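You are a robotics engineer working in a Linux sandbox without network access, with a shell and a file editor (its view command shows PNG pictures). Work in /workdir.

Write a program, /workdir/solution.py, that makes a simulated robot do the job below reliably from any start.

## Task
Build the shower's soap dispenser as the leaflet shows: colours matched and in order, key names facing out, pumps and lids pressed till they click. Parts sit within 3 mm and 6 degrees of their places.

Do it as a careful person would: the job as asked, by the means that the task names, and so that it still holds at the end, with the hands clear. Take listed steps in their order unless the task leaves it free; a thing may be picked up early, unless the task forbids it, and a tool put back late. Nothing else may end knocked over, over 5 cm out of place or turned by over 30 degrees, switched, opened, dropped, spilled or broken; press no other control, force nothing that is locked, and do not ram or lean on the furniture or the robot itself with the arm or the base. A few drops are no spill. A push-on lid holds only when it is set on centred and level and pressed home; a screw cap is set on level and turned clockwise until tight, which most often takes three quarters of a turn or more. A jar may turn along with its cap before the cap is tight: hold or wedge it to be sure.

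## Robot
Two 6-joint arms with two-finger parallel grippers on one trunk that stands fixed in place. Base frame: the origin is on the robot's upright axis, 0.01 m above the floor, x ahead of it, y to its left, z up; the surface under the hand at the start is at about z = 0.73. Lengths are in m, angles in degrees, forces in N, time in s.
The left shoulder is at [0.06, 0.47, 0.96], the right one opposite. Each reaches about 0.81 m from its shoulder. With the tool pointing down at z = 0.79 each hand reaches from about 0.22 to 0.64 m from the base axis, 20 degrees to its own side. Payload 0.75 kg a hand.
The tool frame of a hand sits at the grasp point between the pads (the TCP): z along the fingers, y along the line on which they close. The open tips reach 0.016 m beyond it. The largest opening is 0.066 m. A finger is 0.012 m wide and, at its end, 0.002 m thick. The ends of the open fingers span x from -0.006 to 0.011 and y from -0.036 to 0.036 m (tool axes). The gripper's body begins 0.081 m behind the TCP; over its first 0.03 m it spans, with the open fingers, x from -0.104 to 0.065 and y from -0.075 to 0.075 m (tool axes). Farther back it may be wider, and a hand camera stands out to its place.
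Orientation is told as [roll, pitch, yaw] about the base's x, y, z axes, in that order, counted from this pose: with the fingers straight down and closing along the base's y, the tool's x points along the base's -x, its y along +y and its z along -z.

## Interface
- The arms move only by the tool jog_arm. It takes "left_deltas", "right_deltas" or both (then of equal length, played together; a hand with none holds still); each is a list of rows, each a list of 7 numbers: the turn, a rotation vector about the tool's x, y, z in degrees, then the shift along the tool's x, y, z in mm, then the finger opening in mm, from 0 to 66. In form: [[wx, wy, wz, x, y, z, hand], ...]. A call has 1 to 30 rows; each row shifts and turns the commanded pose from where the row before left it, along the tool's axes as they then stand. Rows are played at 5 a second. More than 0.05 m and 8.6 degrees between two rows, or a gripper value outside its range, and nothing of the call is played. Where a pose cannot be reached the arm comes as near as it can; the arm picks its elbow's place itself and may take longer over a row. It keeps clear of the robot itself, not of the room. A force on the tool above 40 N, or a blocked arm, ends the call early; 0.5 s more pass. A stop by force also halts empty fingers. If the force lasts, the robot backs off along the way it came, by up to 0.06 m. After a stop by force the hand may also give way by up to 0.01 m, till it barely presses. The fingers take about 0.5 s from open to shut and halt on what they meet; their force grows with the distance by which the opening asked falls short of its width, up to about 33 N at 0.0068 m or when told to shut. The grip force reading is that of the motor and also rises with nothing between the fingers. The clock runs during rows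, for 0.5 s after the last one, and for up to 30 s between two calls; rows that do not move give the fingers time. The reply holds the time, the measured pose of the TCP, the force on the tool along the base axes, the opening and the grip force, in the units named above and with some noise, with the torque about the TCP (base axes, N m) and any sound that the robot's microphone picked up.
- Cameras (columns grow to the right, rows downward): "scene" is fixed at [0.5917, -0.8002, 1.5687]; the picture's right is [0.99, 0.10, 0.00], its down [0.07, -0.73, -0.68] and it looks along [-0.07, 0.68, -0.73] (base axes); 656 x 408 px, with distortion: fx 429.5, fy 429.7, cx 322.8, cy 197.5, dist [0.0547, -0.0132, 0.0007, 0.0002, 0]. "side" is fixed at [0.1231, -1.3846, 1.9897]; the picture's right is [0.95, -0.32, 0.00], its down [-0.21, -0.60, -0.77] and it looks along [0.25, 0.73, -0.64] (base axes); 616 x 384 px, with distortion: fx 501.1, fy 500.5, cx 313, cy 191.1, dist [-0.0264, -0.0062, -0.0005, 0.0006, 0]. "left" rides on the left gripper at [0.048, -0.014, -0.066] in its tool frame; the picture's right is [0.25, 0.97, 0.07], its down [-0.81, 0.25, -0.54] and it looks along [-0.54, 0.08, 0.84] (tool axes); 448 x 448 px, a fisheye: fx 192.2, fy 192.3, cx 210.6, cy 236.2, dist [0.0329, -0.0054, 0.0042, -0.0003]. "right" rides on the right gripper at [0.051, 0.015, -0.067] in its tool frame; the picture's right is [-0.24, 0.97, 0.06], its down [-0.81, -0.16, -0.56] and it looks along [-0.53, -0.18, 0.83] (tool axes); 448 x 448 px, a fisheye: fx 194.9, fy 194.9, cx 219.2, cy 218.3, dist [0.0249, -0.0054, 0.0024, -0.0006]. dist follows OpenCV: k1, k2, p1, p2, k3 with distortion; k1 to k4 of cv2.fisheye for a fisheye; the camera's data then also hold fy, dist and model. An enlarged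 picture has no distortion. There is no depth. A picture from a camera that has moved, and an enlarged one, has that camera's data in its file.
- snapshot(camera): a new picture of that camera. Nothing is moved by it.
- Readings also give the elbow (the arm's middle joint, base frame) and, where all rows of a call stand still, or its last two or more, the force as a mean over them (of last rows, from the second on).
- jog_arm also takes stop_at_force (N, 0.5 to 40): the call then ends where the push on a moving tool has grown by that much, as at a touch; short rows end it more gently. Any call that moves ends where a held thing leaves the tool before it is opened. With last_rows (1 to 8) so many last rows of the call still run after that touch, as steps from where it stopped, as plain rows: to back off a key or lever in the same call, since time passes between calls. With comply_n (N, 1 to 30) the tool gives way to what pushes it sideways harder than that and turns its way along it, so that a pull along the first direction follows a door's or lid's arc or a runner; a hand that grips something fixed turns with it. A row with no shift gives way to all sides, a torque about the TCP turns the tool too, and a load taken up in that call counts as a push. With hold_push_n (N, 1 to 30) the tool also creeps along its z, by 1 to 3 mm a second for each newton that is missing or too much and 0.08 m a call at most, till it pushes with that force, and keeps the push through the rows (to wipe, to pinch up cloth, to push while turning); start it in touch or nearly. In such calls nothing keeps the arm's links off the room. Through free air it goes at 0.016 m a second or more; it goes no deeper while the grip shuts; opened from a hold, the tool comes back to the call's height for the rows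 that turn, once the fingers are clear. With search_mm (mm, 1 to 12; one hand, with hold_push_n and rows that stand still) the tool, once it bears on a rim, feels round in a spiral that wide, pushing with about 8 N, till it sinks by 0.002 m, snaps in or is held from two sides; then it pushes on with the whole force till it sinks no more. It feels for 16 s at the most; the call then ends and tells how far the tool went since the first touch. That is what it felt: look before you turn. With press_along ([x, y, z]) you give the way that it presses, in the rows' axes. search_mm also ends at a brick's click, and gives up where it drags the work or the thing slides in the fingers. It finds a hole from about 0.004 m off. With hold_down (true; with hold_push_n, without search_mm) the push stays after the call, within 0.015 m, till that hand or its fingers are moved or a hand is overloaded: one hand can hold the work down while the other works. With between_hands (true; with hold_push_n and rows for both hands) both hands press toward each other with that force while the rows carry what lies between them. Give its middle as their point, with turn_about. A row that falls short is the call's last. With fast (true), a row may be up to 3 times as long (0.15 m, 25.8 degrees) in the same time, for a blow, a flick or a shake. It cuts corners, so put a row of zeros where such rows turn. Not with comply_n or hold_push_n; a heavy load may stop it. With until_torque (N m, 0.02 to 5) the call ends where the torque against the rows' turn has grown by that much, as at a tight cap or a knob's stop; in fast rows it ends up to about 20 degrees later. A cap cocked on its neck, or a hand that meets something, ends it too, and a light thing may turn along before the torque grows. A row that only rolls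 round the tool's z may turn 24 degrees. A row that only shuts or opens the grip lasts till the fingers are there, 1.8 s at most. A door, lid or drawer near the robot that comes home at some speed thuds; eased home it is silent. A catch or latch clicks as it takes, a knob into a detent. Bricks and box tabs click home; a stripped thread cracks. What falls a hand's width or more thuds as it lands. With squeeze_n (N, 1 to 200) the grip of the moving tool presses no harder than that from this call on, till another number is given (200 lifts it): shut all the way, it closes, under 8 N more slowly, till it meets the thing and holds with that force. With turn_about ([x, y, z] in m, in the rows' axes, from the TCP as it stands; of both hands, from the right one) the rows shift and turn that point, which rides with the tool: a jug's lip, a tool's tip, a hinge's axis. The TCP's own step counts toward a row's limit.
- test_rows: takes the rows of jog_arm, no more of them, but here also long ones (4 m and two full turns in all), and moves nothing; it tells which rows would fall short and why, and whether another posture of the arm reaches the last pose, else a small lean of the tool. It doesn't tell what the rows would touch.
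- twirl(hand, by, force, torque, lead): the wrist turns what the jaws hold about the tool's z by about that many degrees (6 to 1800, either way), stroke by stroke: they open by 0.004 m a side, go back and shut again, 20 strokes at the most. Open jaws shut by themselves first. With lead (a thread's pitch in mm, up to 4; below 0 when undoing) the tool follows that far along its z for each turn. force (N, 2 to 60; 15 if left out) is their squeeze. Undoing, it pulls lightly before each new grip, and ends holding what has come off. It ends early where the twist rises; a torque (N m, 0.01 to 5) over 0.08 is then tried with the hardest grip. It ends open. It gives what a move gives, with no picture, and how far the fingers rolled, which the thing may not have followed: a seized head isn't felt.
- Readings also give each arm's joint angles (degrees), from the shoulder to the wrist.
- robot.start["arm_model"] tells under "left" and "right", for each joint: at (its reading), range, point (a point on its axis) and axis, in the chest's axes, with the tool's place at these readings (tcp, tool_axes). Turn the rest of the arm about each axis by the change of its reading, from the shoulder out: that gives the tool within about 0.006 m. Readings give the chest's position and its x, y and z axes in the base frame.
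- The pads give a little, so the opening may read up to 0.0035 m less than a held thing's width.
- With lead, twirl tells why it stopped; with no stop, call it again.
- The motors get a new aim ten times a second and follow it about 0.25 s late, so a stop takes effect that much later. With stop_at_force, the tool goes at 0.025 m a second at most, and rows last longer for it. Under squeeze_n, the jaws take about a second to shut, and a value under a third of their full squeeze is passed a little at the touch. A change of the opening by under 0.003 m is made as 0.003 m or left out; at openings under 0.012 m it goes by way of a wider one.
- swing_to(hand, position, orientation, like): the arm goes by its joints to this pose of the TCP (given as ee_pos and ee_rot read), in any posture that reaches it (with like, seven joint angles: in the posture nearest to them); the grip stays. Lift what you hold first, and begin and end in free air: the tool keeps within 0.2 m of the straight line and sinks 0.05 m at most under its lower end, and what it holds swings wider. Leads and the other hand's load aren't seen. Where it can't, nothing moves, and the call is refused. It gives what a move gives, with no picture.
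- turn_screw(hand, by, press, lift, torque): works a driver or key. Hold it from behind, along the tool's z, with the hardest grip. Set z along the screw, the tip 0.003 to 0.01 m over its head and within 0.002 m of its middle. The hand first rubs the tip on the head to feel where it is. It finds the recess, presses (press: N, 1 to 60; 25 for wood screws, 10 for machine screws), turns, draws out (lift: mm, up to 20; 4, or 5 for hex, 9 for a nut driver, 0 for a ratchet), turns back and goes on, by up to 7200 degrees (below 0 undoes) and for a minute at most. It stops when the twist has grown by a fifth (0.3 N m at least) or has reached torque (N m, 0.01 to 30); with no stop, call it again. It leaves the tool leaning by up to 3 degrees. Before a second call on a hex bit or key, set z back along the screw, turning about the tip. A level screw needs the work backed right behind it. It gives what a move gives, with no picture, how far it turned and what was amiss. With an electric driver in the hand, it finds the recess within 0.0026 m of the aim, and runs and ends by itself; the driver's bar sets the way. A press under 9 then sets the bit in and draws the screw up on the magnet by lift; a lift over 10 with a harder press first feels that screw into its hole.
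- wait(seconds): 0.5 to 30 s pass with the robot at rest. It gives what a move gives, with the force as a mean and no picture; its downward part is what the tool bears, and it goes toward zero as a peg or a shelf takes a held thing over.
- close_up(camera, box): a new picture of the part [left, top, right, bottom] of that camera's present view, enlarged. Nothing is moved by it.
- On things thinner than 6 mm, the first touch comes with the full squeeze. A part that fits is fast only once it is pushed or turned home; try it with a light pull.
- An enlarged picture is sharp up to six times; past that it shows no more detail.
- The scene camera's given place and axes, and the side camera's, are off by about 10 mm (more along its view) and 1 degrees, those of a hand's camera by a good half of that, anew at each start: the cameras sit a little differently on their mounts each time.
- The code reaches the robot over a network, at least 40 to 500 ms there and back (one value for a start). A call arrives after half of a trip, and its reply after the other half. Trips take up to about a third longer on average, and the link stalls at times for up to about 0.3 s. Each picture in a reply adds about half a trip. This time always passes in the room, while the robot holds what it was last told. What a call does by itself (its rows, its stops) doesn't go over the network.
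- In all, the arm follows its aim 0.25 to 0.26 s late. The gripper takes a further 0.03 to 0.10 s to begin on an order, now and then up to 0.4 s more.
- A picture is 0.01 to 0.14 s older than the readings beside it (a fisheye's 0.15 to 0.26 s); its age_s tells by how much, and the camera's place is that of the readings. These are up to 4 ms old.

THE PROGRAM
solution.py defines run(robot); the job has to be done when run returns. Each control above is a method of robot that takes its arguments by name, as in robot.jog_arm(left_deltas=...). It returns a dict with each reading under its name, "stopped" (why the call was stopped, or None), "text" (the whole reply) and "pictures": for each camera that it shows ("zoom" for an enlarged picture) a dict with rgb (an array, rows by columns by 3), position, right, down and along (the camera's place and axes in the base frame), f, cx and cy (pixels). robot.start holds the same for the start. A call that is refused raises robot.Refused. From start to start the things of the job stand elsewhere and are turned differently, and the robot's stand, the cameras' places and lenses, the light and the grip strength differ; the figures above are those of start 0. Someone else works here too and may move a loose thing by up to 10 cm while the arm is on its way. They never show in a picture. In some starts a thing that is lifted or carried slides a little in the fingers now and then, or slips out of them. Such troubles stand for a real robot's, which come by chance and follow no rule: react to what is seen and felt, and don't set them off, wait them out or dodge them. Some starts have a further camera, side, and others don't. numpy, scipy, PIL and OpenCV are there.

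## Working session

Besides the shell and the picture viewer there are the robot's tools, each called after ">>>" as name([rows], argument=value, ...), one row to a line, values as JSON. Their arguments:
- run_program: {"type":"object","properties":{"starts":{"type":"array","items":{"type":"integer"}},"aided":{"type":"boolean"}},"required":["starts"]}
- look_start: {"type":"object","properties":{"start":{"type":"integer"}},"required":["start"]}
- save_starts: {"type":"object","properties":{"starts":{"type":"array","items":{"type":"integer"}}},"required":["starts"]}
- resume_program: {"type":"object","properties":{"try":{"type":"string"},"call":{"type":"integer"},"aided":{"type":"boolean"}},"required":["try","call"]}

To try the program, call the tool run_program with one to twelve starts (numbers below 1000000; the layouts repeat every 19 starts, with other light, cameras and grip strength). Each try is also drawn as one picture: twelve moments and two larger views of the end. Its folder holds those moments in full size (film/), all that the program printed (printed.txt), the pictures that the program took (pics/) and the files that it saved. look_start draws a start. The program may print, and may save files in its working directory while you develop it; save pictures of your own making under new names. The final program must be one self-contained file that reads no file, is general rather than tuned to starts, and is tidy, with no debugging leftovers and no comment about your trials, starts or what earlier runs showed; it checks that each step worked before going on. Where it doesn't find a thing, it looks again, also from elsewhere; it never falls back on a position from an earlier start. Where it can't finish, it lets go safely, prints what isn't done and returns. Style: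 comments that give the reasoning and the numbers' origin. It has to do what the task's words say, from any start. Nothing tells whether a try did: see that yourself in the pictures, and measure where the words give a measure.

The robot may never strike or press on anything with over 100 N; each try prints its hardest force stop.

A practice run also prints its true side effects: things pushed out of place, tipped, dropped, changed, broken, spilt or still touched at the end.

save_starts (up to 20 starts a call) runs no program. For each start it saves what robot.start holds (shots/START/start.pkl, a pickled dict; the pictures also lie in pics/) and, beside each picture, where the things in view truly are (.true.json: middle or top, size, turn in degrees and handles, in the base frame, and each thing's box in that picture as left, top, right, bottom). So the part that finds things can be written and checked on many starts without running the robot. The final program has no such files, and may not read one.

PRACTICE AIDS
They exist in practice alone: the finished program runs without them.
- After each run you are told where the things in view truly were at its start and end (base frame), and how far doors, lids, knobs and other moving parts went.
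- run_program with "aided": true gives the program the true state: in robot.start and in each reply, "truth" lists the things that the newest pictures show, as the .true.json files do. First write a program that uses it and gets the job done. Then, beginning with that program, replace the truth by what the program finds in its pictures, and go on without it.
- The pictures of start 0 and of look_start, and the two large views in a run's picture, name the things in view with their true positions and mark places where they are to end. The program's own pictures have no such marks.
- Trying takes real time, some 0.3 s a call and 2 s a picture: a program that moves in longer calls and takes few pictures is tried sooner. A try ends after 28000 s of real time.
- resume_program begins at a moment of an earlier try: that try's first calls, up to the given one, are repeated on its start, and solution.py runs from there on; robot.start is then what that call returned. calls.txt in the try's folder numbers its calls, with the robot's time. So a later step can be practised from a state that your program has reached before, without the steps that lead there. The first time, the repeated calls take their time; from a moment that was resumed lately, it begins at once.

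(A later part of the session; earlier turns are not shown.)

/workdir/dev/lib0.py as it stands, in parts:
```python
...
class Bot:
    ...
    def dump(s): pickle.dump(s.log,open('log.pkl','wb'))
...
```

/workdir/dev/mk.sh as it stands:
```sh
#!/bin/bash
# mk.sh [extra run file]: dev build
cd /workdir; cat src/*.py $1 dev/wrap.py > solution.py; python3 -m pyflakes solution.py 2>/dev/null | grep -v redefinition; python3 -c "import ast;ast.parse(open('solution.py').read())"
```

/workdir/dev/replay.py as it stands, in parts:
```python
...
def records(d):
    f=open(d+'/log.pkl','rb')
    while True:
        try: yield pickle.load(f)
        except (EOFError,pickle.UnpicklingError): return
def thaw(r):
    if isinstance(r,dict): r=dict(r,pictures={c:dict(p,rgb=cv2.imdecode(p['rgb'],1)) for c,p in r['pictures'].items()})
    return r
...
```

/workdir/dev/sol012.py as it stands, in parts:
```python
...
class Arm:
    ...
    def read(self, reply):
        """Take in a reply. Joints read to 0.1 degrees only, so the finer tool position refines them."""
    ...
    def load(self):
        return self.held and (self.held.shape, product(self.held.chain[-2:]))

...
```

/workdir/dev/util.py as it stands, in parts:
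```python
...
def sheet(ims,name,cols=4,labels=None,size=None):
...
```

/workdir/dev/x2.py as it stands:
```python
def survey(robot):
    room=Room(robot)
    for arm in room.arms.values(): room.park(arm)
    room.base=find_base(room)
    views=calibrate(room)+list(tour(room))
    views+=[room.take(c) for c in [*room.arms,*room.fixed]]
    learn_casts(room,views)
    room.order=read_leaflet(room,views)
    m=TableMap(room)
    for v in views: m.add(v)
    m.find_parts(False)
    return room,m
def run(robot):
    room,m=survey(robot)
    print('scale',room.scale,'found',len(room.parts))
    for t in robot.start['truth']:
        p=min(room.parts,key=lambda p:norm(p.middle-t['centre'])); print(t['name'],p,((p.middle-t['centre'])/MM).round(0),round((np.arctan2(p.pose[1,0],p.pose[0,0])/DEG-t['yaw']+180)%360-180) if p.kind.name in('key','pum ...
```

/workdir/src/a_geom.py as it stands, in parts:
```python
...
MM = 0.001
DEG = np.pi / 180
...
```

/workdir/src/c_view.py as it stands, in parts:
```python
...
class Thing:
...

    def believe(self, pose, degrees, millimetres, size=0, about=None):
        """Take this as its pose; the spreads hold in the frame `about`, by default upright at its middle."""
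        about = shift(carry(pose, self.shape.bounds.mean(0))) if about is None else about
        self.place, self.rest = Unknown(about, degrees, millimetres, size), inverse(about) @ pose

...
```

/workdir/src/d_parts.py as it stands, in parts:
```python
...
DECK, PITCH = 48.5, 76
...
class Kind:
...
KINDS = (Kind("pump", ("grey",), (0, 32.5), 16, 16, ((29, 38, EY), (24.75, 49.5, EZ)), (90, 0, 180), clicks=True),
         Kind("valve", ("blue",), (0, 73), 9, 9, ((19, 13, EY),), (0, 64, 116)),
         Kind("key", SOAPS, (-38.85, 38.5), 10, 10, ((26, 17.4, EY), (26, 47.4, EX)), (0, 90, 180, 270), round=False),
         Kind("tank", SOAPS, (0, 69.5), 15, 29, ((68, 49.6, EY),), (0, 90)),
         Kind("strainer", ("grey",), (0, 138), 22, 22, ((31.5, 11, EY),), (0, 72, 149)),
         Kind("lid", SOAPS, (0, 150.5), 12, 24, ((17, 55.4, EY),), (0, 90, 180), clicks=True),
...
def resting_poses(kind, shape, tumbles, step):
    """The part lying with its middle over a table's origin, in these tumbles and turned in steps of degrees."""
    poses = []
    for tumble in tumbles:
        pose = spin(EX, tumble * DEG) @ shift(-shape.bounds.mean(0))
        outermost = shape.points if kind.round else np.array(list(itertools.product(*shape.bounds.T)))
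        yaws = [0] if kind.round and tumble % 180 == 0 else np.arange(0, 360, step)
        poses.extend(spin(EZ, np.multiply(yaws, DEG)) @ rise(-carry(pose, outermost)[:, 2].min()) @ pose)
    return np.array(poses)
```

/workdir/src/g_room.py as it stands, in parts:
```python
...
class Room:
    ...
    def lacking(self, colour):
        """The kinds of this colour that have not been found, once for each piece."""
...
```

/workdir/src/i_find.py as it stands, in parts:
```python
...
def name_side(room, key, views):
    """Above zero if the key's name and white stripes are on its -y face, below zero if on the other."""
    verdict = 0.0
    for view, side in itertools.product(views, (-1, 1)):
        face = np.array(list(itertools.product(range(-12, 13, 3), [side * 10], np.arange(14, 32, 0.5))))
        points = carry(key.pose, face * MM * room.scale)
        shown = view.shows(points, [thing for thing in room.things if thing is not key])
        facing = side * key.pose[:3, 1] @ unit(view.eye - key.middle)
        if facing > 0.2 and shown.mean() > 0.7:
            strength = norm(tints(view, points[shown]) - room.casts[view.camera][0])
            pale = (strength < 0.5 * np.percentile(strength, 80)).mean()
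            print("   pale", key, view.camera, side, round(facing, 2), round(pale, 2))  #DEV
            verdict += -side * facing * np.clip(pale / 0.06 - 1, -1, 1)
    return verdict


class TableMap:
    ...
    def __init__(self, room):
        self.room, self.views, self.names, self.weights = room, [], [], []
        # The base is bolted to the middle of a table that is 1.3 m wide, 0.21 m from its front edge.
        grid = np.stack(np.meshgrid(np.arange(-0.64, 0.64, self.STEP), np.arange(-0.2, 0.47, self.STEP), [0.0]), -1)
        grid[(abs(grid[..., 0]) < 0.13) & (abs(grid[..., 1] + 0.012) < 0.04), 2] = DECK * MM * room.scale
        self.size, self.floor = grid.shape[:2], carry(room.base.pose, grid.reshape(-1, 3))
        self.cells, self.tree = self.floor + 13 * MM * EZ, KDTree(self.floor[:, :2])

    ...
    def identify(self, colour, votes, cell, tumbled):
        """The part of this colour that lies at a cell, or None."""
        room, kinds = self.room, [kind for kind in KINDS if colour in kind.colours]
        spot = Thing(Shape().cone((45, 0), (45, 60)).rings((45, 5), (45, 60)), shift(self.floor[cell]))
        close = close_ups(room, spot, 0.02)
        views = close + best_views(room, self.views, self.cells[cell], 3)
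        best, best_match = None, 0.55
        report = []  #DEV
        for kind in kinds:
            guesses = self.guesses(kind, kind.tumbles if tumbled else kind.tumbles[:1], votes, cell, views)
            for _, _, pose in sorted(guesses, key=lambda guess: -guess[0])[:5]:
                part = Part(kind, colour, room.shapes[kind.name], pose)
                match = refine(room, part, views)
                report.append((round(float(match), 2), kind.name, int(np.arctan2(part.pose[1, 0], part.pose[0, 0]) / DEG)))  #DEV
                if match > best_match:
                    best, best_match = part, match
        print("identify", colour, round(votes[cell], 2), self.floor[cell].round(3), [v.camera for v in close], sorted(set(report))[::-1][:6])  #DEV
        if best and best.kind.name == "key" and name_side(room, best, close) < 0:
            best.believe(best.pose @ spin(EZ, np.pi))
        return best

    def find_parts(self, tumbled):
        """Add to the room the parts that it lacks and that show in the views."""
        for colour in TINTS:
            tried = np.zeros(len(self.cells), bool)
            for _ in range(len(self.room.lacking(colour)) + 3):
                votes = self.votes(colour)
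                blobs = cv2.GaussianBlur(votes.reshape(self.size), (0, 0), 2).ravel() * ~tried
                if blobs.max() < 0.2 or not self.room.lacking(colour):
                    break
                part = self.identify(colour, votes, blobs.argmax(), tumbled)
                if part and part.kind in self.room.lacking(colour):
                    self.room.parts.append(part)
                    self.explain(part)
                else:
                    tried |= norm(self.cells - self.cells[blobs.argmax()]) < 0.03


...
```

```bash
cd /workdir && python3 - <<'E'
import re
def sub(f,a,b):
    s=open(f).read(); assert s.count(a)==1,(f,a,s.count(a)); open(f,'w').write(s.replace(a,b))
open('dev/ed.py','w').write('''def sub(f,a,b):
    f='/workdir/'+f; s=open(f).read(); assert s.count(a)==1,(f,a,s.count(a)); open(f,'w').write(s.replace(a,b))
''')
sub('src/c_view.py','def believe(self, pose, degrees, millimetres, size=0','def believe(self, pose, degrees=0, millimetres=0, size=0')
sub('src/i_find.py','pale / 0.06','pale / 0.2')
sub('src/d_parts.py','''        yaws = [0] if kind.round and tumble % 180 == 0 else np.arange(0, 360, step)
''','''        yaws = np.arange(0, 360 if tumble % 180 else 1 if kind.round else 180, step)    # till its outline repeats
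''')
sub('src/d_parts.py','np.multiply(yaws, DEG)','yaws * DEG')
sub('src/i_find.py','''        grid[(abs(grid[..., 0]) < 0.13) & (abs(grid[..., 1] + 0.012) < 0.04), 2] = DECK * MM * room.scale
''','')
sub('src/i_find.py','''        room, kinds = self.room, [kind for kind in KINDS if colour in kind.colours]
''','''        room, kinds = self.room, dict.fromkeys(self.room.lacking(colour))
''')
sub('src/i_find.py','if part and part.kind in self.room.lacking(colour):','if part:')
E
cat > dev/wrap.py <<'E'


# ---- dev wrapper
import pickle as _pk, time as _tm, traceback as _tb, io as _io, zlib as _zl
np.set_printoptions(suppress=True, linewidth=200)
class _Rec:
    def __init__(s, robot):
        s._r = robot; s.start = robot.start; s.Refused = robot.Refused; s._f = open('log.pkl', 'wb'); s._put('start', {}, robot.start); s.n = 0; s.wall = 0; s.truth = robot.start.get('truth'); s.clock = 0
    def _put(s, name, kw, r):
        if isinstance(r, dict):
            r = dict(r); r['pictures'] = {c: dict(p, rgb=cv2.imencode('.png', np.ascontiguousarray(p['rgb']), [cv2.IMWRITE_PNG_COMPRESSION, 1])[1]) for c, p in r.get('pictures', {}).items()}
        _pk.dump((name, kw, r), s._f); s._f.flush()
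    def __getattr__(s, name):
        def call(**kw):
            t = _tm.time(); s.n += 1
            try: r = getattr(s._r, name)(**kw)
            except s.Refused as e:
                s._put(name, kw, str(e)); print('REFUSED', name, e); raise
            s.wall += _tm.time() - t; s._put(name, kw, r); s.truth = r.get('truth') or s.truth; s.clock = r.get('clock', s.clock)
            return r
        return call
def keep(obj, robot, tag=''):
    class P(_pk.Pickler):
        def persistent_id(s, o):
            if o is robot: return 'robot'
            if isinstance(o, Kind): return 'kind ' + o.name
            if isinstance(o, type) and globals().get(o.__name__) is o and o.__module__ == Kind.__module__: return 'class ' + o.__name__
    f = _io.BytesIO(); P(f).dump((obj, robot.start, robot.n)); open('state_%d%s.z' % (robot.n, tag), 'wb').write(_zl.compress(f.getvalue(), 1))
def restore(path, robot):
    class U(_pk.Unpickler):
        def persistent_load(s, k):
            if k == 'robot': return robot
            a, b = k.split()
            return next(x for x in KINDS if x.name == b) if a == 'kind' else globals()[b]
    obj, robot.start, robot.n = U(_io.BytesIO(_zl.decompress(open(path, 'rb').read()))).load()
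    return obj
_run = run
def run(robot):
    global _rec
    _rec = r = _Rec(robot); t = _tm.time()
    try: _run(r)
    finally:
        import resource
        print('calls', r.n, 'wall %.0f in calls %.0f cpu %.0f clock %.0f MB %d' % (_tm.time() - t, r.wall, _tm.process_time(), r.clock, resource.getrusage(0).ru_maxrss / 1000))
import builtins as _b
_out = open('out.txt', 'w')
def print(*a, **k):
    _b.print(_rec.n, *a, **k, file=_out, flush=True)
    if a and str(a[0]).startswith(('calls', 'Not done', 'Done', '!')): _b.print(*a, **k)
E
python3 - <<'E'
s=open('/workdir/dev/x2.py').read()
s=s.replace("    print('scale',room.scale,'found',len(room.parts))","    print('! scale',room.scale,'found',len(room.parts)); keep(room,robot)")
open('/workdir/dev/x2.py','w').write(s)
E
dev/mk.sh dev/x2.py; df -h /workdir | tail -1; du -sh runs
```

```text
/dev/vda        252G  2.3G   79G   3% /
722M	runs
```

>>> run_program(starts=[0,8,10,11,16,3], aided=true)

```text
start 0: the program ran to its end; ended at 280 s after 133 calls; force stops 0; side effects: none; picture: runs/014_start0/film.png
truly, at the start (base frame, m): check valve middle [0.509, -0.376, 0.743], turned 137.0 degrees; green push key middle [0.731, -0.217, 0.749], turned -32.0 degrees; green soap tank middle [0.68, 0.129, 0.775], turned 11.0 degrees; filling strainer middle [0.661, -0.06, 0.749], turned -77.0 degrees; check valve middle [0.478, 0.133, 0.743], turned 5.0 degrees; orange push key middle [0.571, -0.405, 0.749], turned -166.0 degrees; orange soap tank middle [0.339, 0.461, 0.775], turned -77.0 degrees; filling strainer middle [0.518, 0.301, 0.749], turned 22.0 degrees; check valve middle [0.742, -0.31, 0.743], turned 40.0 degrees; purple push key middle [0.525, -0.251, 0.749], turned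 19.0 degrees; purple soap tank middle [0.556, 0.178, 0.775], turned 2.0 degrees; filling strainer middle [0.748, -0.423, 0.749], turned -36.0 degrees; lock bar middle [0.452, -0.091, 0.737], turned -72.0 degrees; soap pump middle [0.457, 0.234, 0.749], turned -122.0 degrees; green tank lid middle [0.34, 0.127, 0.745], turned -88.0 degrees; soap pump middle [0.667, -0.138, 0.749], turned 157.0 degrees
truly, at the end (base frame, m): check valve middle [0.509, -0.376, 0.743], turned 137.0 degrees; green push key middle [0.731, -0.217, 0.749], turned -32.0 degrees; green soap tank middle [0.68, 0.129, 0.775], turned 11.0 degrees; filling strainer middle [0.661, -0.06, 0.749], turned -77.0 degrees; check valve middle [0.478, 0.133, 0.743], turned 5.0 degrees; orange push key middle [0.571, -0.405, 0.749], turned -166.0 degrees; orange soap tank middle [0.339, 0.461, 0.775], turned -77.0 degrees; filling strainer middle [0.518, 0.301, 0.749], turned 22.0 degrees; check valve middle [0.742, -0.31, 0.743], turned 40.0 degrees; purple push key middle [0.525, -0.251, 0.749], turned 19.0 degrees; purple soap tank middle [0.556, 0.178, 0.775], turned 2.0 degrees; filling strainer middle [0.748, -0.423, 0.749], turned -36.0 degrees; lock bar middle [0.452, -0.091, 0.737], turned -72.0 degrees; soap pump middle [0.457, 0.234, 0.749], turned -122.0 degrees; green tank lid middle [0.34, 0.127, 0.745], turned -88.0 degrees; soap pump middle [0.667, -0.138, 0.749], turned 157.0 degrees
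! scale 0.9878344601045185 found 15
calls 133 wall 334 in calls 202 cpu 44 clock 241 MB 782

start 8: the program ran to its end; ended at 387 s after 134 calls; force stops 0; side effects: none; picture: runs/014_start8/film.png
truly, at the start (base frame, m): check valve middle [0.501, 0.177, 0.755], turned 99.0 degrees; green push key middle [0.572, -0.269, 0.762], turned 65.0 degrees; green soap tank middle [0.677, 0.023, 0.789], turned 98.0 degrees; filling strainer middle [0.623, -0.165, 0.761], turned -169.0 degrees; check valve middle [0.423, -0.089, 0.755], turned 77.0 degrees; orange push key middle [0.412, -0.279, 0.762], turned -61.0 degrees; orange soap tank middle [0.558, 0.48, 0.789], turned -177.0 degrees; filling strainer middle [0.379, 0.357, 0.761], turned -163.0 degrees; check valve middle [0.519, -0.368, 0.755], turned 75.0 degrees; purple push key middle [0.663, 0.182, 0.762], turned -86.0 degrees; purple soap tank middle [0.599, 0.294, 0.789], turned -174.0 degrees; filling strainer middle [0.692, -0.207, 0.761], turned 90.0 degrees; lock bar middle [0.376, 0.157, 0.749], turned -85.0 degrees; soap pump middle [0.679, -0.077, 0.762], turned -19.0 degrees; green tank lid middle [0.501, 0.433, 0.757], turned 148.0 degrees; soap pump middle [0.532, -0.542, 0.762], turned -168.0 degrees
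truly, at the end (base frame, m): check valve middle [0.501, 0.177, 0.755], turned 99.0 degrees; green push key middle [0.572, -0.269, 0.762], turned 65.0 degrees; green soap tank middle [0.677, 0.023, 0.789], turned 98.0 degrees; filling strainer middle [0.623, -0.165, 0.761], turned -169.0 degrees; check valve middle [0.423, -0.089, 0.755], turned 77.0 degrees; orange push key middle [0.412, -0.279, 0.762], turned -61.0 degrees; orange soap tank middle [0.558, 0.48, 0.789], turned -177.0 degrees; filling strainer middle [0.379, 0.357, 0.761], turned -163.0 degrees; check valve middle [0.519, -0.368, 0.755], turned 75.0 degrees; purple push key middle [0.663, 0.182, 0.762], turned -86.0 degrees; purple soap tank middle [0.599, 0.294, 0.789], turned -174.0 degrees; filling strainer middle [0.692, -0.207, 0.761], turned 90.0 degrees; lock bar middle [0.376, 0.157, 0.749], turned -85.0 degrees; soap pump middle [0.679, -0.077, 0.762], turned -19.0 degrees; green tank lid middle [0.501, 0.433, 0.757], turned 148.0 degrees; soap pump middle [0.532, -0.542, 0.762], turned -168.0 degrees
! scale 1.038265365500106 found 11
calls 134 wall 477 in calls 241 cpu 137 clock 248 MB 1127

start 10: the program ran to its end; ended at 296 s after 132 calls; force stops 0; side effects: none; picture: runs/014_start10/film.png
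truly, at the start (base frame, m): check valve middle [0.579, 0.067, 0.748], turned -127.0 degrees; green push key middle [0.689, 0.678, 0.754], turned -6.0 degrees; green soap tank middle [0.631, 0.348, 0.781], turned -104.0 degrees; filling strainer middle [0.641, 0.262, 0.754], turned -105.0 degrees; check valve middle [0.417, 0.045, 0.748], turned 90.0 degrees; orange push key middle [0.436, 0.39, 0.754], turned -122.0 degrees; orange soap tank middle [0.425, 0.701, 0.781], turned 13.0 degrees; filling strainer middle [0.352, 0.431, 0.754], turned -33.0 degrees; check valve middle [0.305, 0.041, 0.748], turned -17.0 degrees; purple push key middle [0.568, 0.687, 0.754], turned 15.0 degrees; purple soap tank middle [0.53, 0.52, 0.781], turned -12.0 degrees; filling strainer middle [0.482, 0.016, 0.754], turned -36.0 degrees; lock bar middle [0.352, 0.246, 0.742], turned -96.0 degrees; soap pump middle [0.468, -0.091, 0.754], turned -57.0 degrees; green tank lid middle [0.448, 0.53, 0.75], turned 76.0 degrees; soap pump middle [0.612, 0.129, 0.754], turned -103.0 degrees
truly, at the end (base frame, m): check valve middle [0.579, 0.067, 0.748], turned -127.0 degrees; green push key middle [0.689, 0.678, 0.754], turned -6.0 degrees; green soap tank middle [0.631, 0.348, 0.781], turned -104.0 degrees; filling strainer middle [0.641, 0.262, 0.754], turned -105.0 degrees; check valve middle [0.417, 0.045, 0.748], turned 90.0 degrees; orange push key middle [0.436, 0.39, 0.754], turned -122.0 degrees; orange soap tank middle [0.425, 0.701, 0.781], turned 13.0 degrees; filling strainer middle [0.352, 0.431, 0.754], turned -33.0 degrees; check valve middle [0.305, 0.041, 0.748], turned -17.0 degrees; purple push key middle [0.568, 0.687, 0.754], turned 15.0 degrees; purple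 soap tank middle [0.53, 0.52, 0.781], turned -12.0 degrees; filling strainer middle [0.482, 0.016, 0.754], turned -36.0 degrees; lock bar middle [0.352, 0.246, 0.742], turned -96.0 degrees; soap pump middle [0.468, -0.091, 0.754], turned -57.0 degrees; green tank lid middle [0.448, 0.53, 0.75], turned 76.0 degrees; soap pump middle [0.612, 0.129, 0.754], turned -103.0 degrees
! scale 0.99208552667871 found 14
calls 132 wall 365 in calls 206 cpu 64 clock 224 MB 773

start 11: the program ran to its end; ended at 325 s after 139 calls; force stops 0; side effects: none; picture: runs/014_start11/film.png
truly, at the start (base frame, m): check valve middle [0.473, -0.017, 0.753], turned 161.0 degrees; green push key middle [0.47, 0.687, 0.759], turned -66.0 degrees; green soap tank middle [0.632, 0.697, 0.786], turned -68.0 degrees; filling strainer middle [0.344, 0.202, 0.759], turned 113.0 degrees; check valve middle [0.384, 0.077, 0.753], turned 89.0 degrees; orange push key middle [0.522, 0.465, 0.759], turned -150.0 degrees; orange soap tank middle [0.252, 0.672, 0.786], turned 151.0 degrees; filling strainer middle [0.36, -0.272, 0.759], turned 48.0 degrees; check valve middle [0.29, -0.163, 0.753], turned 86.0 degrees; purple push key middle [0.62, 0.057, 0.759], turned -150.0 degrees; purple soap tank middle [0.638, 0.452, 0.786], turned 48.0 degrees; filling strainer middle [0.45, 0.548, 0.759], turned -117.0 degrees; lock bar middle [0.6, 0.27, 0.747], turned 104.0 degrees; soap pump middle [0.35, 0.116, 0.759], turned 33.0 degrees; green tank lid middle [0.349, 0.46, 0.755], turned 87.0 degrees; soap pump middle [0.589, 0.612, 0.759], turned -55.0 degrees
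truly, at the end (base frame, m): check valve middle [0.473, -0.017, 0.753], turned 161.0 degrees; green push key middle [0.47, 0.687, 0.759], turned -66.0 degrees; green soap tank middle [0.632, 0.697, 0.786], turned -68.0 degrees; filling strainer middle [0.344, 0.202, 0.759], turned 113.0 degrees; check valve middle [0.384, 0.077, 0.753], turned 89.0 degrees; orange push key middle [0.522, 0.465, 0.759], turned -150.0 degrees; orange soap tank middle [0.252, 0.672, 0.786], turned 151.0 degrees; filling strainer middle [0.36, -0.272, 0.759], turned 48.0 degrees; check valve middle [0.29, -0.163, 0.753], turned 86.0 degrees; purple push key middle [0.62, 0.057, 0.759], turned -150.0 degrees; purple soap tank middle [0.638, 0.452, 0.786], turned 48.0 degrees; filling strainer middle [0.45, 0.548, 0.759], turned -117.0 degrees; lock bar middle [0.6, 0.27, 0.747], turned 104.0 degrees; soap pump middle [0.35, 0.116, 0.759], turned 33.0 degrees; green tank lid middle [0.349, 0.46, 0.755], turned 87.0 degrees; soap pump middle [0.589, 0.612, 0.759], turned -55.0 degrees
! scale 1.0059939440762196 found 13
calls 139 wall 364 in calls 225 cpu 49 clock 261 MB 772

start 16: the program did not end by itself; ended at 273 s after 95 calls; force stops 0; side effects: none; picture: runs/014_start16/film.png
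truly, at the start (base frame, m): check valve middle [0.38, -0.435, 0.756], turned 80.0 degrees; green push key middle [0.664, 0.226, 0.763], turned -16.0 degrees; green soap tank middle [0.713, 0.117, 0.789], turned 150.0 degrees; filling strainer middle [0.622, -0.05, 0.762], turned 22.0 degrees; check valve middle [0.317, -0.16, 0.756], turned -111.0 degrees; orange push key middle [0.635, 0.331, 0.763], turned 123.0 degrees; orange soap tank middle [0.489, 0.285, 0.789], turned -21.0 degrees; filling strainer middle [0.48, 0.602, 0.762], turned -173.0 degrees; check valve middle [0.517, -0.318, 0.756], turned -157.0 degrees; purple push key middle [0.61, 0.142, 0.763], turned -164.0 degrees; purple soap tank middle [0.764, 0.276, 0.789], turned -121.0 degrees; filling strainer middle [0.549, -0.135, 0.762], turned 4.0 degrees; lock bar middle [0.353, 0.18, 0.75], turned 67.0 degrees; soap pump middle [0.552, 0.061, 0.763], turned -98.0 degrees; green tank lid middle [0.467, -0.273, 0.758], turned -73.0 degrees; soap pump middle [0.375, -0.283, 0.763], turned 95.0 degrees
truly, at the end (base frame, m): check valve middle [0.38, -0.435, 0.756], turned 80.0 degrees; green push key middle [0.664, 0.226, 0.763], turned -16.0 degrees; green soap tank middle [0.713, 0.117, 0.789], turned 150.0 degrees; filling strainer middle [0.622, -0.05, 0.762], turned 22.0 degrees; check valve middle [0.317, -0.16, 0.756], turned -111.0 degrees; orange push key middle [0.635, 0.331, 0.763], turned 123.0 degrees; orange soap tank middle [0.489, 0.285, 0.789], turned -21.0 degrees; filling strainer middle [0.48, 0.602, 0.762], turned -173.0 degrees; check valve middle [0.517, -0.318, 0.756], turned -157.0 degrees; purple push key middle [0.61, 0.142, 0.763], turned -164.0 degrees;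 purple soap tank middle [0.764, 0.276, 0.789], turned -121.0 degrees; filling strainer middle [0.549, -0.135, 0.762], turned 4.0 degrees; lock bar middle [0.353, 0.18, 0.75], turned 67.0 degrees; soap pump middle [0.552, 0.061, 0.763], turned -98.0 degrees; green tank lid middle [0.467, -0.273, 0.758], turned -73.0 degrees; soap pump middle [0.375, -0.283, 0.763], turned 95.0 degrees

start 3: the program ran to its end; ended at 353 s after 133 calls; force stops 0; side effects: none; picture: runs/014_start3/film.png
truly, at the start (base frame, m): check valve middle [0.427, 0.162, 0.761], turned 174.0 degrees; green push key middle [0.502, -0.007, 0.767], turned 20.0 degrees; green soap tank middle [0.505, 0.336, 0.794], turned -20.0 degrees; filling strainer middle [0.583, 0.388, 0.767], turned -90.0 degrees; check valve middle [0.398, -0.21, 0.761], turned 9.0 degrees; orange push key middle [0.237, 0.758, 0.767], turned 39.0 degrees; orange soap tank middle [0.405, 0.821, 0.794], turned 177.0 degrees; filling strainer middle [0.355, 0.481, 0.767], turned 40.0 degrees; check valve middle [0.562, 0.118, 0.761], turned 109.0 degrees; purple push key middle [0.589, -0.107, 0.767], turned 74.0 degrees; purple soap tank middle [0.559, 0.627, 0.794], turned 126.0 degrees; filling strainer middle [0.378, 0.581, 0.767], turned 162.0 degrees; lock bar middle [0.292, 0.243, 0.755], turned 115.0 degrees; soap pump middle [0.58, -0.172, 0.767], turned 139.0 degrees; green tank lid middle [0.562, 0.037, 0.763], turned 96.0 degrees; soap pump middle [0.447, 0.563, 0.767], turned -72.0 degrees
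truly, at the end (base frame, m): check valve middle [0.427, 0.162, 0.761], turned 174.0 degrees; green push key middle [0.502, -0.007, 0.767], turned 20.0 degrees; green soap tank middle [0.505, 0.336, 0.794], turned -20.0 degrees; filling strainer middle [0.583, 0.388, 0.767], turned -90.0 degrees; check valve middle [0.398, -0.21, 0.761], turned 9.0 degrees; orange push key middle [0.237, 0.758, 0.767], turned 39.0 degrees; orange soap tank middle [0.405, 0.821, 0.794], turned 177.0 degrees; filling strainer middle [0.355, 0.481, 0.767], turned 40.0 degrees; check valve middle [0.562, 0.118, 0.761], turned 109.0 degrees; purple push key middle [0.589, -0.107, 0.767], turned 74.0 degrees; purple soap tank middle [0.559, 0.627, 0.794], turned 126.0 degrees; filling strainer middle [0.378, 0.581, 0.767], turned 162.0 degrees; lock bar middle [0.292, 0.243, 0.755], turned 115.0 degrees; soap pump middle [0.58, -0.172, 0.767], turned 139.0 degrees; green tank lid middle [0.562, 0.037, 0.763], turned 96.0 degrees; soap pump middle [0.447, 0.563, 0.767], turned -72.0 degrees
! scale 0.9956826655787789 found 12
calls 133 wall 450 in calls 232 cpu 117 clock 236 MB 1094
```

```bash
cd /workdir && for s in 0 8 10; do echo == $s; grep -v pale runs/014_start$s/out.txt | cut -c1-170; done; dmesg 2>/dev/null | tail -3; free -m; ls -la runs/014_start0 | head -20; du -sh runs/014_start0/*
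```

```text
== 0
6 base scene 0.87 1.0 [0.507 0.011 0.74 ]
91 leaflet 0.61 ['green', 'orange', 'purple'] [0.198 0.258 0.002] [ 0.001 -0.005  0.01   0.002 -0.001  0.001 -0.012]
93 identify grey 0.99 [ 0.585 -0.186  0.734] ['scene', 'right'] [(0.57, 'bar', 92), (0.55, 'bar', 94), (0.45, 'bar', 108), (0.42, 'bar', 91), (0.31, 'bar', 96), (0.27, 's
95 identify grey 0.99 [ 0.585 -0.186  0.734] ['scene', 'right'] [(0.28, 'pump', -175), (0.27, 'strainer', 0), (0.27, 'pump', 179), (0.26, 'pump', 172), (0.26, 'pump', -9)
97 identify grey 0.99 [0.462 0.232 0.734] ['left', 'right'] [(0.28, 'pump', 148), (0.26, 'pump', -30), (0.24, 'pump', 136), (0.23, 'strainer', 0), (0.2, 'pump', -39), (0.
99 identify grey 0.99 [ 0.672 -0.139  0.734] ['scene', 'right'] [(0.26, 'strainer', 0), (0.26, 'pump', 130), (0.24, 'pump', 122), (0.24, 'pump', -60), (0.24, 'pump', -64)
100 identify grey 0.96 [0.899 0.087 0.734] ['left'] [(0.26, 'pump', -87), (0.2, 'pump', 87), (0.2, 'pump', 82), (0.19, 'pump', 47), (0.17, 'strainer', 0), (0.15, 'pump', 
102 identify grey 0.88 [0.527 0.302 0.734] ['left', 'scene'] [(0.74, 'strainer', 0), (0.35, 'pump', -109), (0.35, 'pump', -110), (0.35, 'pump', -131), (0.35, 'pump', -138
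104 identify grey 0.99 [ 0.672 -0.057  0.734] ['scene', 'side'] [(0.77, 'strainer', 0), (0.46, 'pump', -52), (0.44, 'pump', -58), (0.43, 'pump', -54), (0.4, 'pump', -31),
106 identify grey 0.92 [ 1.013 -0.264  0.734] ['scene', 'side'] [(0.23, 'pump', 114), (0.23, 'pump', -55), (0.22, 'pump', 127), (0.22, 'pump', 110), (0.21, 'pump', -54), 
108 identify grey 0.92 [ 0.984 -0.279  0.734] ['scene', 'side'] [(0.23, 'pump', -58), (0.22, 'pump', -54), (0.22, 'pump', -57), (0.21, 'pump', 109), (0.19, 'strainer', 0)
109 identify grey 0.89 [0.869 0.059 0.734] ['left'] [(0.2, 'strainer', 0), (0.19, 'pump', 168), (0.13, 'pump', 166), (0.13, 'pump', -5), (0.13, 'pump', -12), (0.09, 'pump
111 identify green 0.99 [0.348 0.129 0.734] ['left', 'scene'] [(0.81, 'lid', 0), (0.22, 'key', 38), (0.22, 'key', 35), (0.21, 'key', 47), (0.17, 'key', 179), (0.16, 'tank
113 identify green 0.87 [0.688 0.124 0.734] ['scene', 'left'] [(0.75, 'tank', 0), (0.41, 'key', 163), (0.38, 'key', 159), (0.37, 'key', 149), (0.24, 'key', 91), (0.22, 'k
115 identify green 0.89 [ 0.735 -0.21   0.734] ['scene', 'right'] [(0.76, 'key', 146), (0.75, 'key', 147), (0.75, 'key', 146), (0.67, 'key', 152)]
117 identify orange 0.73 [0.387 0.399 0.734] ['left', 'scene'] [(0.75, 'lid', 0), (0.28, 'tank', 0), (0.2, 'key', 36), (0.18, 'key', 51), (0.17, 'key', 78), (0.17, 'key',
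119 identify orange 0.66 [0.342 0.479 0.734] ['left', 'scene'] [(0.78, 'tank', 0), (0.42, 'key', 7), (0.41, 'key', 15), (0.41, 'key', 9), (0.31, 'key', 168), (0.29, 'key'
121 identify orange 0.56 [ 0.575 -0.408  0.734] ['scene', 'right'] [(0.84, 'key', 14), (0.83, 'key', 14), (0.8, 'key', 13), (0.73, 'key', -167)]
123 identify purple 0.99 [0.292 0.218 0.734] ['left', 'scene'] [(0.81, 'lid', 0), (0.26, 'key', 39), (0.22, 'key', 6), (0.21, 'tank', 0), (0.21, 'key', 153), (0.2, 'key',
125 identify purple 0.96 [ 0.53  -0.25   0.734] ['scene', 'right'] [(0.8, 'key', 16), (0.76, 'key', 19), (0.74, 'key', 21), (0.53, 'key', 26), (0.21, 'tank', 0)]
127 identify purple 0.74 [0.577 0.171 0.734] ['left', 'scene'] [(0.79, 'tank', 0)]
129 identify blue 0.99 [0.484 0.131 0.734] ['left', 'right'] [(0.67, 'valve', 0)]
131 identify blue 0.92 [ 0.744 -0.311  0.734] ['scene', 'right'] [(0.78, 'valve', 0)]
133 identify blue 0.94 [ 0.513 -0.378  0.734] ['scene', 'right'] [(0.74, 'valve', 0)]
133 ! scale 0.9878344601045185 found 15
133 check valve blue valve [ 4. -1.  3.] ; 133 green push key green key [ 4. -2.  3.] -1; 133 green soap tank green tank [4. 0. 1.] ; 133 filling strainer grey strainer [
== 8
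6 base scene 0.79 1.0 [ 0.533 -0.033  0.746]
90 leaflet 0.44 ['green', 'orange', 'purple'] [ 0.229  0.25  -0.002] [-0.001 -0.034 -0.05   0.001 -0.004  0.009  0.067]
92 identify grey 0.98 [ 0.8   -0.26   0.744] ['scene', 'right'] [(0.41, 'bar', 83), (0.39, 'bar', 83), (0.3, 'bar', 82), (0.29, 'pump', -4), (0.29, 'bar', 76), (0.28, 'pu
94 identify grey 0.98 [ 0.798 -0.228  0.744] ['scene', 'right'] [(0.39, 'bar', 83), (0.36, 'bar', 83), (0.33, 'bar', 81), (0.29, 'bar', 76), (0.26, 'pump', -164), (0.25, 
96 identify grey 0.98 [ 0.847 -0.067  0.744] ['scene', 'side'] [(0.36, 'bar', 81), (0.34, 'bar', 83), (0.33, 'bar', 81), (0.3, 'bar', 84), (0.27, 'bar', 76), (0.24, 'pump
98 identify grey 0.98 [ 0.801 -0.196  0.744] ['scene', 'right'] [(0.4, 'bar', 83), (0.38, 'bar', 83), (0.37, 'bar', 83), (0.37, 'bar', 82), (0.29, 'pump', -85), (0.29, 'b
100 identify grey 0.98 [ 0.903 -0.076  0.744] ['scene', 'side'] [(0.36, 'bar', 82), (0.34, 'bar', 82), (0.3, 'bar', 79), (0.29, 'bar', 77), (0.27, 'pump', -179), (0.25, '
102 identify grey 0.99 [ 0.8   -0.163  0.744] ['scene', 'right'] [(0.4, 'bar', 83), (0.29, 'pump', 167), (0.29, 'bar', 77), (0.28, 'pump', 163), (0.28, 'bar', 81), (0.27,
104 identify grey 0.98 [ 0.77  -0.474  0.744] ['scene', 'side'] [(0.4, 'bar', 82), (0.39, 'bar', 83), (0.38, 'bar', 81), (0.36, 'bar', 80), (0.33, 'bar', 86), (0.25, 'pum
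106 identify grey 0.98 [ 0.832 -0.258  0.744] ['scene', 'side'] [(0.41, 'pump', 173), (0.36, 'bar', 84), (0.35, 'bar', 82), (0.31, 'pump', 163), (0.3, 'pump', -9), (0.29,
108 identify grey 0.98 [ 0.919 -0.326  0.744] ['scene', 'side'] [(0.4, 'bar', 83), (0.32, 'bar', 83), (0.31, 'bar', 77), (0.3, 'bar', 78), (0.3, 'bar', 63), (0.26, 'pump'
110 identify grey 0.99 [ 0.785 -0.287  0.744] ['scene', 'right'] [(0.42, 'bar', 82), (0.36, 'bar', 84), (0.34, 'bar', 79), (0.29, 'pump', 179), (0.29, 'pump', -10), (0.29
112 identify green 0.99 [0.507 0.434 0.744] ['left', 'right'] [(0.64, 'lid', 0), (0.25, 'key', 1), (0.22, 'key', 96), (0.2, 'tank', 0), (0.2, 'key', 174), (0.2, 'key', 16
114 identify green 0.91 [0.674 0.023 0.744] ['scene', 'side'] [(0.76, 'tank', 0), (0.3, 'key', 68), (0.29, 'key', 93), (0.25, 'key', 118), (0.23, 'key', 87), (0.23, 'key'
116 identify green 0.99 [ 0.574 -0.27   0.744] ['scene', 'right'] [(0.76, 'key', 65), (0.75, 'key', 66), (0.75, 'key', 63), (0.28, 'key', 157)]
118 identify orange 0.82 [0.515 0.285 0.744] ['left', 'right'] [(0.67, 'lid', 0), (0.23, 'key', 141), (0.17, 'tank', 0), (0.17, 'key', 70), (0.16, 'key', 76), (0.16, 'key
120 identify orange 0.88 [0.577 0.501 0.744] ['left', 'side'] [(0.77, 'tank', 0), (0.35, 'key', 165), (0.33, 'key', 32), (0.33, 'key', 27), (0.29, 'key', 140), (0.2, 'key
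122 identify orange 0.99 [ 0.413 -0.273  0.744] ['right', 'scene'] [(0.77, 'key', 119), (0.75, 'key', 119), (0.68, 'key', 118)]
124 identify purple 0.97 [0.741 0.303 0.744] ['left', 'scene'] [(0.63, 'lid', 0), (0.24, 'key', 86), (0.22, 'key', 79), (0.22, 'key', 52), (0.22, 'key', 48), (0.21, 'key'
126 identify purple 0.71 [0.591 0.279 0.744] ['left', 'side'] [(0.8, 'tank', 0), (0.28, 'key', 155), (0.26, 'key', 74), (0.24, 'key', 95), (0.24, 'key', 66), (0.21, 'key'
128 identify purple 0.88 [0.674 0.172 0.744] ['left', 'scene'] [(0.69, 'key', 93), (0.69, 'key', 92), (0.68, 'key', 92), (0.66, 'key', 93), (0.62, 'key', 94)]
130 identify blue 0.97 [0.502 0.178 0.744] ['left', 'right'] [(0.54, 'valve', 0)]
132 identify blue 0.98 [ 0.518 -0.369  0.744] ['scene', 'right'] [(0.69, 'valve', 0)]
134 identify blue 0.99 [ 0.424 -0.089  0.744] ['right', 'scene'] [(0.64, 'valve', 0)]
134 ! scale 1.038265365500106 found 11
134 check valve orange lid [  1. 102.   3.] ; 134 green push key green key [-1. -3.  3.] 0; 134 green soap tank green tank [ 2. -4.  2.] ; 134 filling strainer green key 
== 10
6 base scene 0.85 1.0 [0.486 0.22  0.74 ]
88 leaflet 0.57 ['green', 'orange', 'purple'] [0.198 0.212 0.002] [ 0.006 -0.004  0.003  0.002 -0.016  0.009  0.048]
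90 identify grey 0.99 [0.61  0.13  0.738] ['side', 'scene'] [(0.38, 'pump', -14), (0.35, 'pump', -25), (0.35, 'bar', 82), (0.32, 'pump', 159), (0.31, 'pump', -36), (0.31,
92 identify grey 0.99 [ 0.464 -0.089  0.738] ['side', 'right'] [(0.28, 'strainer', 0), (0.25, 'pump', 162), (0.24, 'pump', 149), (0.23, 'bar', 102), (0.23, 'bar', 100), (
94 identify grey 0.99 [ 0.349 -0.017  0.738] ['side', 'right'] [(0.22, 'strainer', 0), (0.22, 'pump', -47), (0.21, 'pump', -37), (0.19, 'pump', 76), (0.18, 'pump', -29), 
96 identify grey 0.99 [0.486 0.017 0.738] ['side', 'right'] [(0.74, 'strainer', 0), (0.39, 'pump', -30), (0.39, 'pump', -37), (0.34, 'pump', -49), (0.32, 'pump', -69), (0
98 identify grey 0.93 [ 0.77  -0.218  0.738] ['side', 'right'] [(0.3, 'bar', 172), (0.23, 'bar', 171), (0.21, 'bar', 10), (0.2, 'pump', 95), (0.19, 'bar', 10), (0.17, 'pu
100 identify grey 0.93 [ 0.801 -0.223  0.738] ['side', 'right'] [(0.29, 'bar', 172), (0.24, 'bar', 171), (0.23, 'bar', 10), (0.21, 'pump', 91), (0.21, 'bar', 10), (0.21, 
102 identify grey 0.93 [ 0.738 -0.214  0.738] ['side', 'right'] [(0.39, 'bar', 172), (0.36, 'bar', 171), (0.3, 'bar', 11), (0.22, 'bar', 8), (0.21, 'bar', 7), (0.16, 'pum
104 identify grey 0.99 [0.648 0.262 0.738] ['scene', 'left'] [(0.76, 'strainer', 0), (0.39, 'pump', -109), (0.37, 'pump', -96), (0.36, 'pump', -106), (0.35, 'pump', -78),
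106 identify grey 0.89 [ 0.706 -0.21   0.738] ['side', 'right'] [(0.36, 'bar', 171), (0.35, 'bar', 172), (0.35, 'bar', 170), (0.32, 'bar', 10), (0.26, 'bar', 8), (0.17, '
108 identify grey 0.88 [ 0.793 -0.193  0.738] ['side', 'right'] [(0.3, 'bar', 172), (0.28, 'bar', 172), (0.27, 'bar', 172), (0.17, 'pump', 172), (0.17, 'bar', 8), (0.16, 
110 identify green 0.99 [0.45  0.527 0.738] ['scene', 'left'] [(0.9, 'lid', 0), (0.21, 'key', 69), (0.2, 'tank', 0), (0.2, 'key', 28), (0.19, 'key', 31), (0.19, 'key', 3)
112 identify green 0.89 [0.631 0.345 0.738] ['scene', 'side'] [(0.83, 'tank', 0), (0.32, 'key', 135), (0.32, 'key', 103), (0.28, 'key', 129), (0.28, 'key', 116), (0.27, '
114 identify green 0.9 [0.684 0.681 0.738] ['scene', 'left'] [(0.73, 'key', 173), (0.73, 'key', -6), (0.72, 'key', -6), (0.32, 'key', 156)]
116 identify orange 0.95 [ 0.419 -0.248  0.738] ['side', 'right'] [(0.73, 'lid', 0), (0.26, 'key', -4), (0.23, 'key', 171), (0.23, 'key', 12), (0.22, 'key', 30), (0.21, '
118 identify orange 0.85 [0.434 0.379 0.738] ['scene', 'left'] [(0.8, 'key', 58), (0.8, 'key', 57), (0.74, 'key', 58), (0.73, 'key', 54), (0.22, 'tank', 0)]
120 identify orange 0.35 [0.439 0.714 0.738] ['scene', 'right'] [(0.71, 'tank', 0)]
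122 identify purple 0.99 [ 0.625 -0.066  0.738] ['side', 'scene'] [(0.76, 'lid', 0), (0.29, 'tank', 0), (0.24, 'key', 142), (0.23, 'key', 140), (0.22, 'key', 132), (0.21,
124 identify purple 0.94 [0.568 0.688 0.738] ['scene', 'left'] [(0.69, 'key', 14), (0.67, 'key', 14), (0.66, 'key', 17), (0.66, 'key', 15), (0.57, 'key', -167), (0.15, 't
126 identify purple 0.76 [0.543 0.526 0.738] ['scene', 'left'] [(0.86, 'tank', 0)]
128 identify blue 0.99 [0.413 0.043 0.738] ['right', 'left'] [(0.56, 'valve', 0)]
130 identify blue 0.99 [0.574 0.066 0.738] ['side', 'scene'] [(0.62, 'valve', 0)]
132 identify blue 0.99 [0.304 0.042 0.738] ['scene', 'left'] [(0.67, 'valve', 0)]
132 ! scale 0.99208552667871 found 14
132 check valve blue valve [-2. -0.  1.] ; 132 green push key green key [-2. -4.  5.] -1; 132 green soap tank green tank [-3. -1.  2.] ; 132 filling strainer grey straine
               total        used        free      shared  buff/cache   available
Mem:            3984         325        3549          13         330        3659
Swap:              0           0           0
total 29508
drwxr-xr-x  4 agent agent     4096 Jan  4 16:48 .
drwxr-xr-x 27 agent agent     4096 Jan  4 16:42 ..
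-rw-r--r--  1 agent agent     2601 Jan  1  1970 calls.txt
drwxr-xr-x  2 agent agent     4096 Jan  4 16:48 film
-rw-r--r--  1 agent agent  1448052 Jan  1  1970 film.png
-rw-r--r--  1 agent agent 26985087 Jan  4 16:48 log.pkl
-rw-r--r--  1 agent agent     4766 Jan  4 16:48 out.txt
drwxr-xr-x  2 agent agent     4096 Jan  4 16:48 pics
-rw-r--r--  1 agent agent       92 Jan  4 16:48 printed.txt
-rw-r--r--  1 agent agent    67784 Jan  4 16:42 solution.py
-rw-r--r--  1 agent agent  1670079 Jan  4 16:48 state_133.z
4.0K	runs/014_start0/calls.txt
3.2M	runs/014_start0/film
1.4M	runs/014_start0/film.png
26M	runs/014_start0/log.pkl
8.0K	runs/014_start0/out.txt
25M	runs/014_start0/pics
4.0K	runs/014_start0/printed.txt
68K	runs/014_start0/solution.py
1.6M	runs/014_start0/state_133.z
```

```bash
cd /workdir && cat > dev/v3.py <<'E'
# v3.py run out cols n n n : sheet of the pictures of these calls
from replay import *
d,out,cols=sys.argv[1:4]; idx=[int(v) for v in sys.argv[4:]]
ims={}
for i,(n,k,r) in enumerate(records('runs/'+d)):
    if i in idx and isinstance(r,dict) and r['pictures']: ims[i]=(list(thaw(r)['pictures'].values())[0]['rgb'],k.get('camera'))
idx=[i for i in idx if i in ims]
sheet([ims[i][0] for i in idx],'pics/'+out+'.png',int(cols),[(i,ims[i][1]) for i in idx],size=(480,380))
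E
python3 dev/v3.py 014_start0 a 3 92 93 96 97 98 99; python3 - <<'E'
import pickle
log=pickle.load(open('/workdir/runs/009_start0/log.pkl','rb'))
print([(i,e['tag']) for i,e in enumerate(log) if e.get('pics')])
E
```

```text
[(0, 'start'), (1, ('right', 'full')), (2, ('right', 'full')), (3, ('right', 'valve')), (4, ('right', 'okey')), (5, ('right', 'pkey')), (6, ('right', 'full')), (7, ('right', 'valve')), (8, ('right', 'pkey')), (9, ('right', 'barend')), (10, ('right', 'bend')), (11, ('right', 'pump2')), (12, ('right', 'full')), (13, ('right', 'base')), (14, ('right', 'bend')), (15, ('right', 'bend2')), (16, ('right', 'barend')), (17, ('right', 'full')), (18, ('right', 'base')), (19, ('right', 'bend')), (20, ('right', 'bend2')), (21, ('right', 'post')), (22, ('right', 'full')), (23, ('right', 'base')), (24, ('right', 'bend')), (25, ('right', 'post')), (26, ('right', 'pump2')), (27, ('right', 'pump')), (28, ('right', 'full')), (29, ('right', 'pump2')), (30, ('right', 'pump')), (31, ('right', 'gkey')), (32, ('right', 'valve2')), (33, ('right', 'full')), (34, ('right', 'strainer')), (35, ('right', 'full')), (36, ('right', 'strainer')), (37, ('right', 'valve2')), (38, ('right', 'full')), (39, ('right', 'strainer')), (40, ('right', 'full')), (41, ('right', 'bend')), (42, ('left', 'full')), (43, ('left', 'tank')), (44, ('left', 'full')), (45, ('left', 'tank')), (46, ('left', 'full')), (47, ('left', 'lid')), (48, ('left', 'full')), (49, ('left', 'lid')), (50, ('left', 'base')), (51, ('left', 'bend2')), (52, ('left', 'full')), (53, ('left', 'base')), (54, ('left', 'bend2')), (55, ('left', 'bend')), (56, ('left', 'full')), (57, ('left', 'base')), (58, ('left', 'bend2')), (59, ('left', 'ptank'))]
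```

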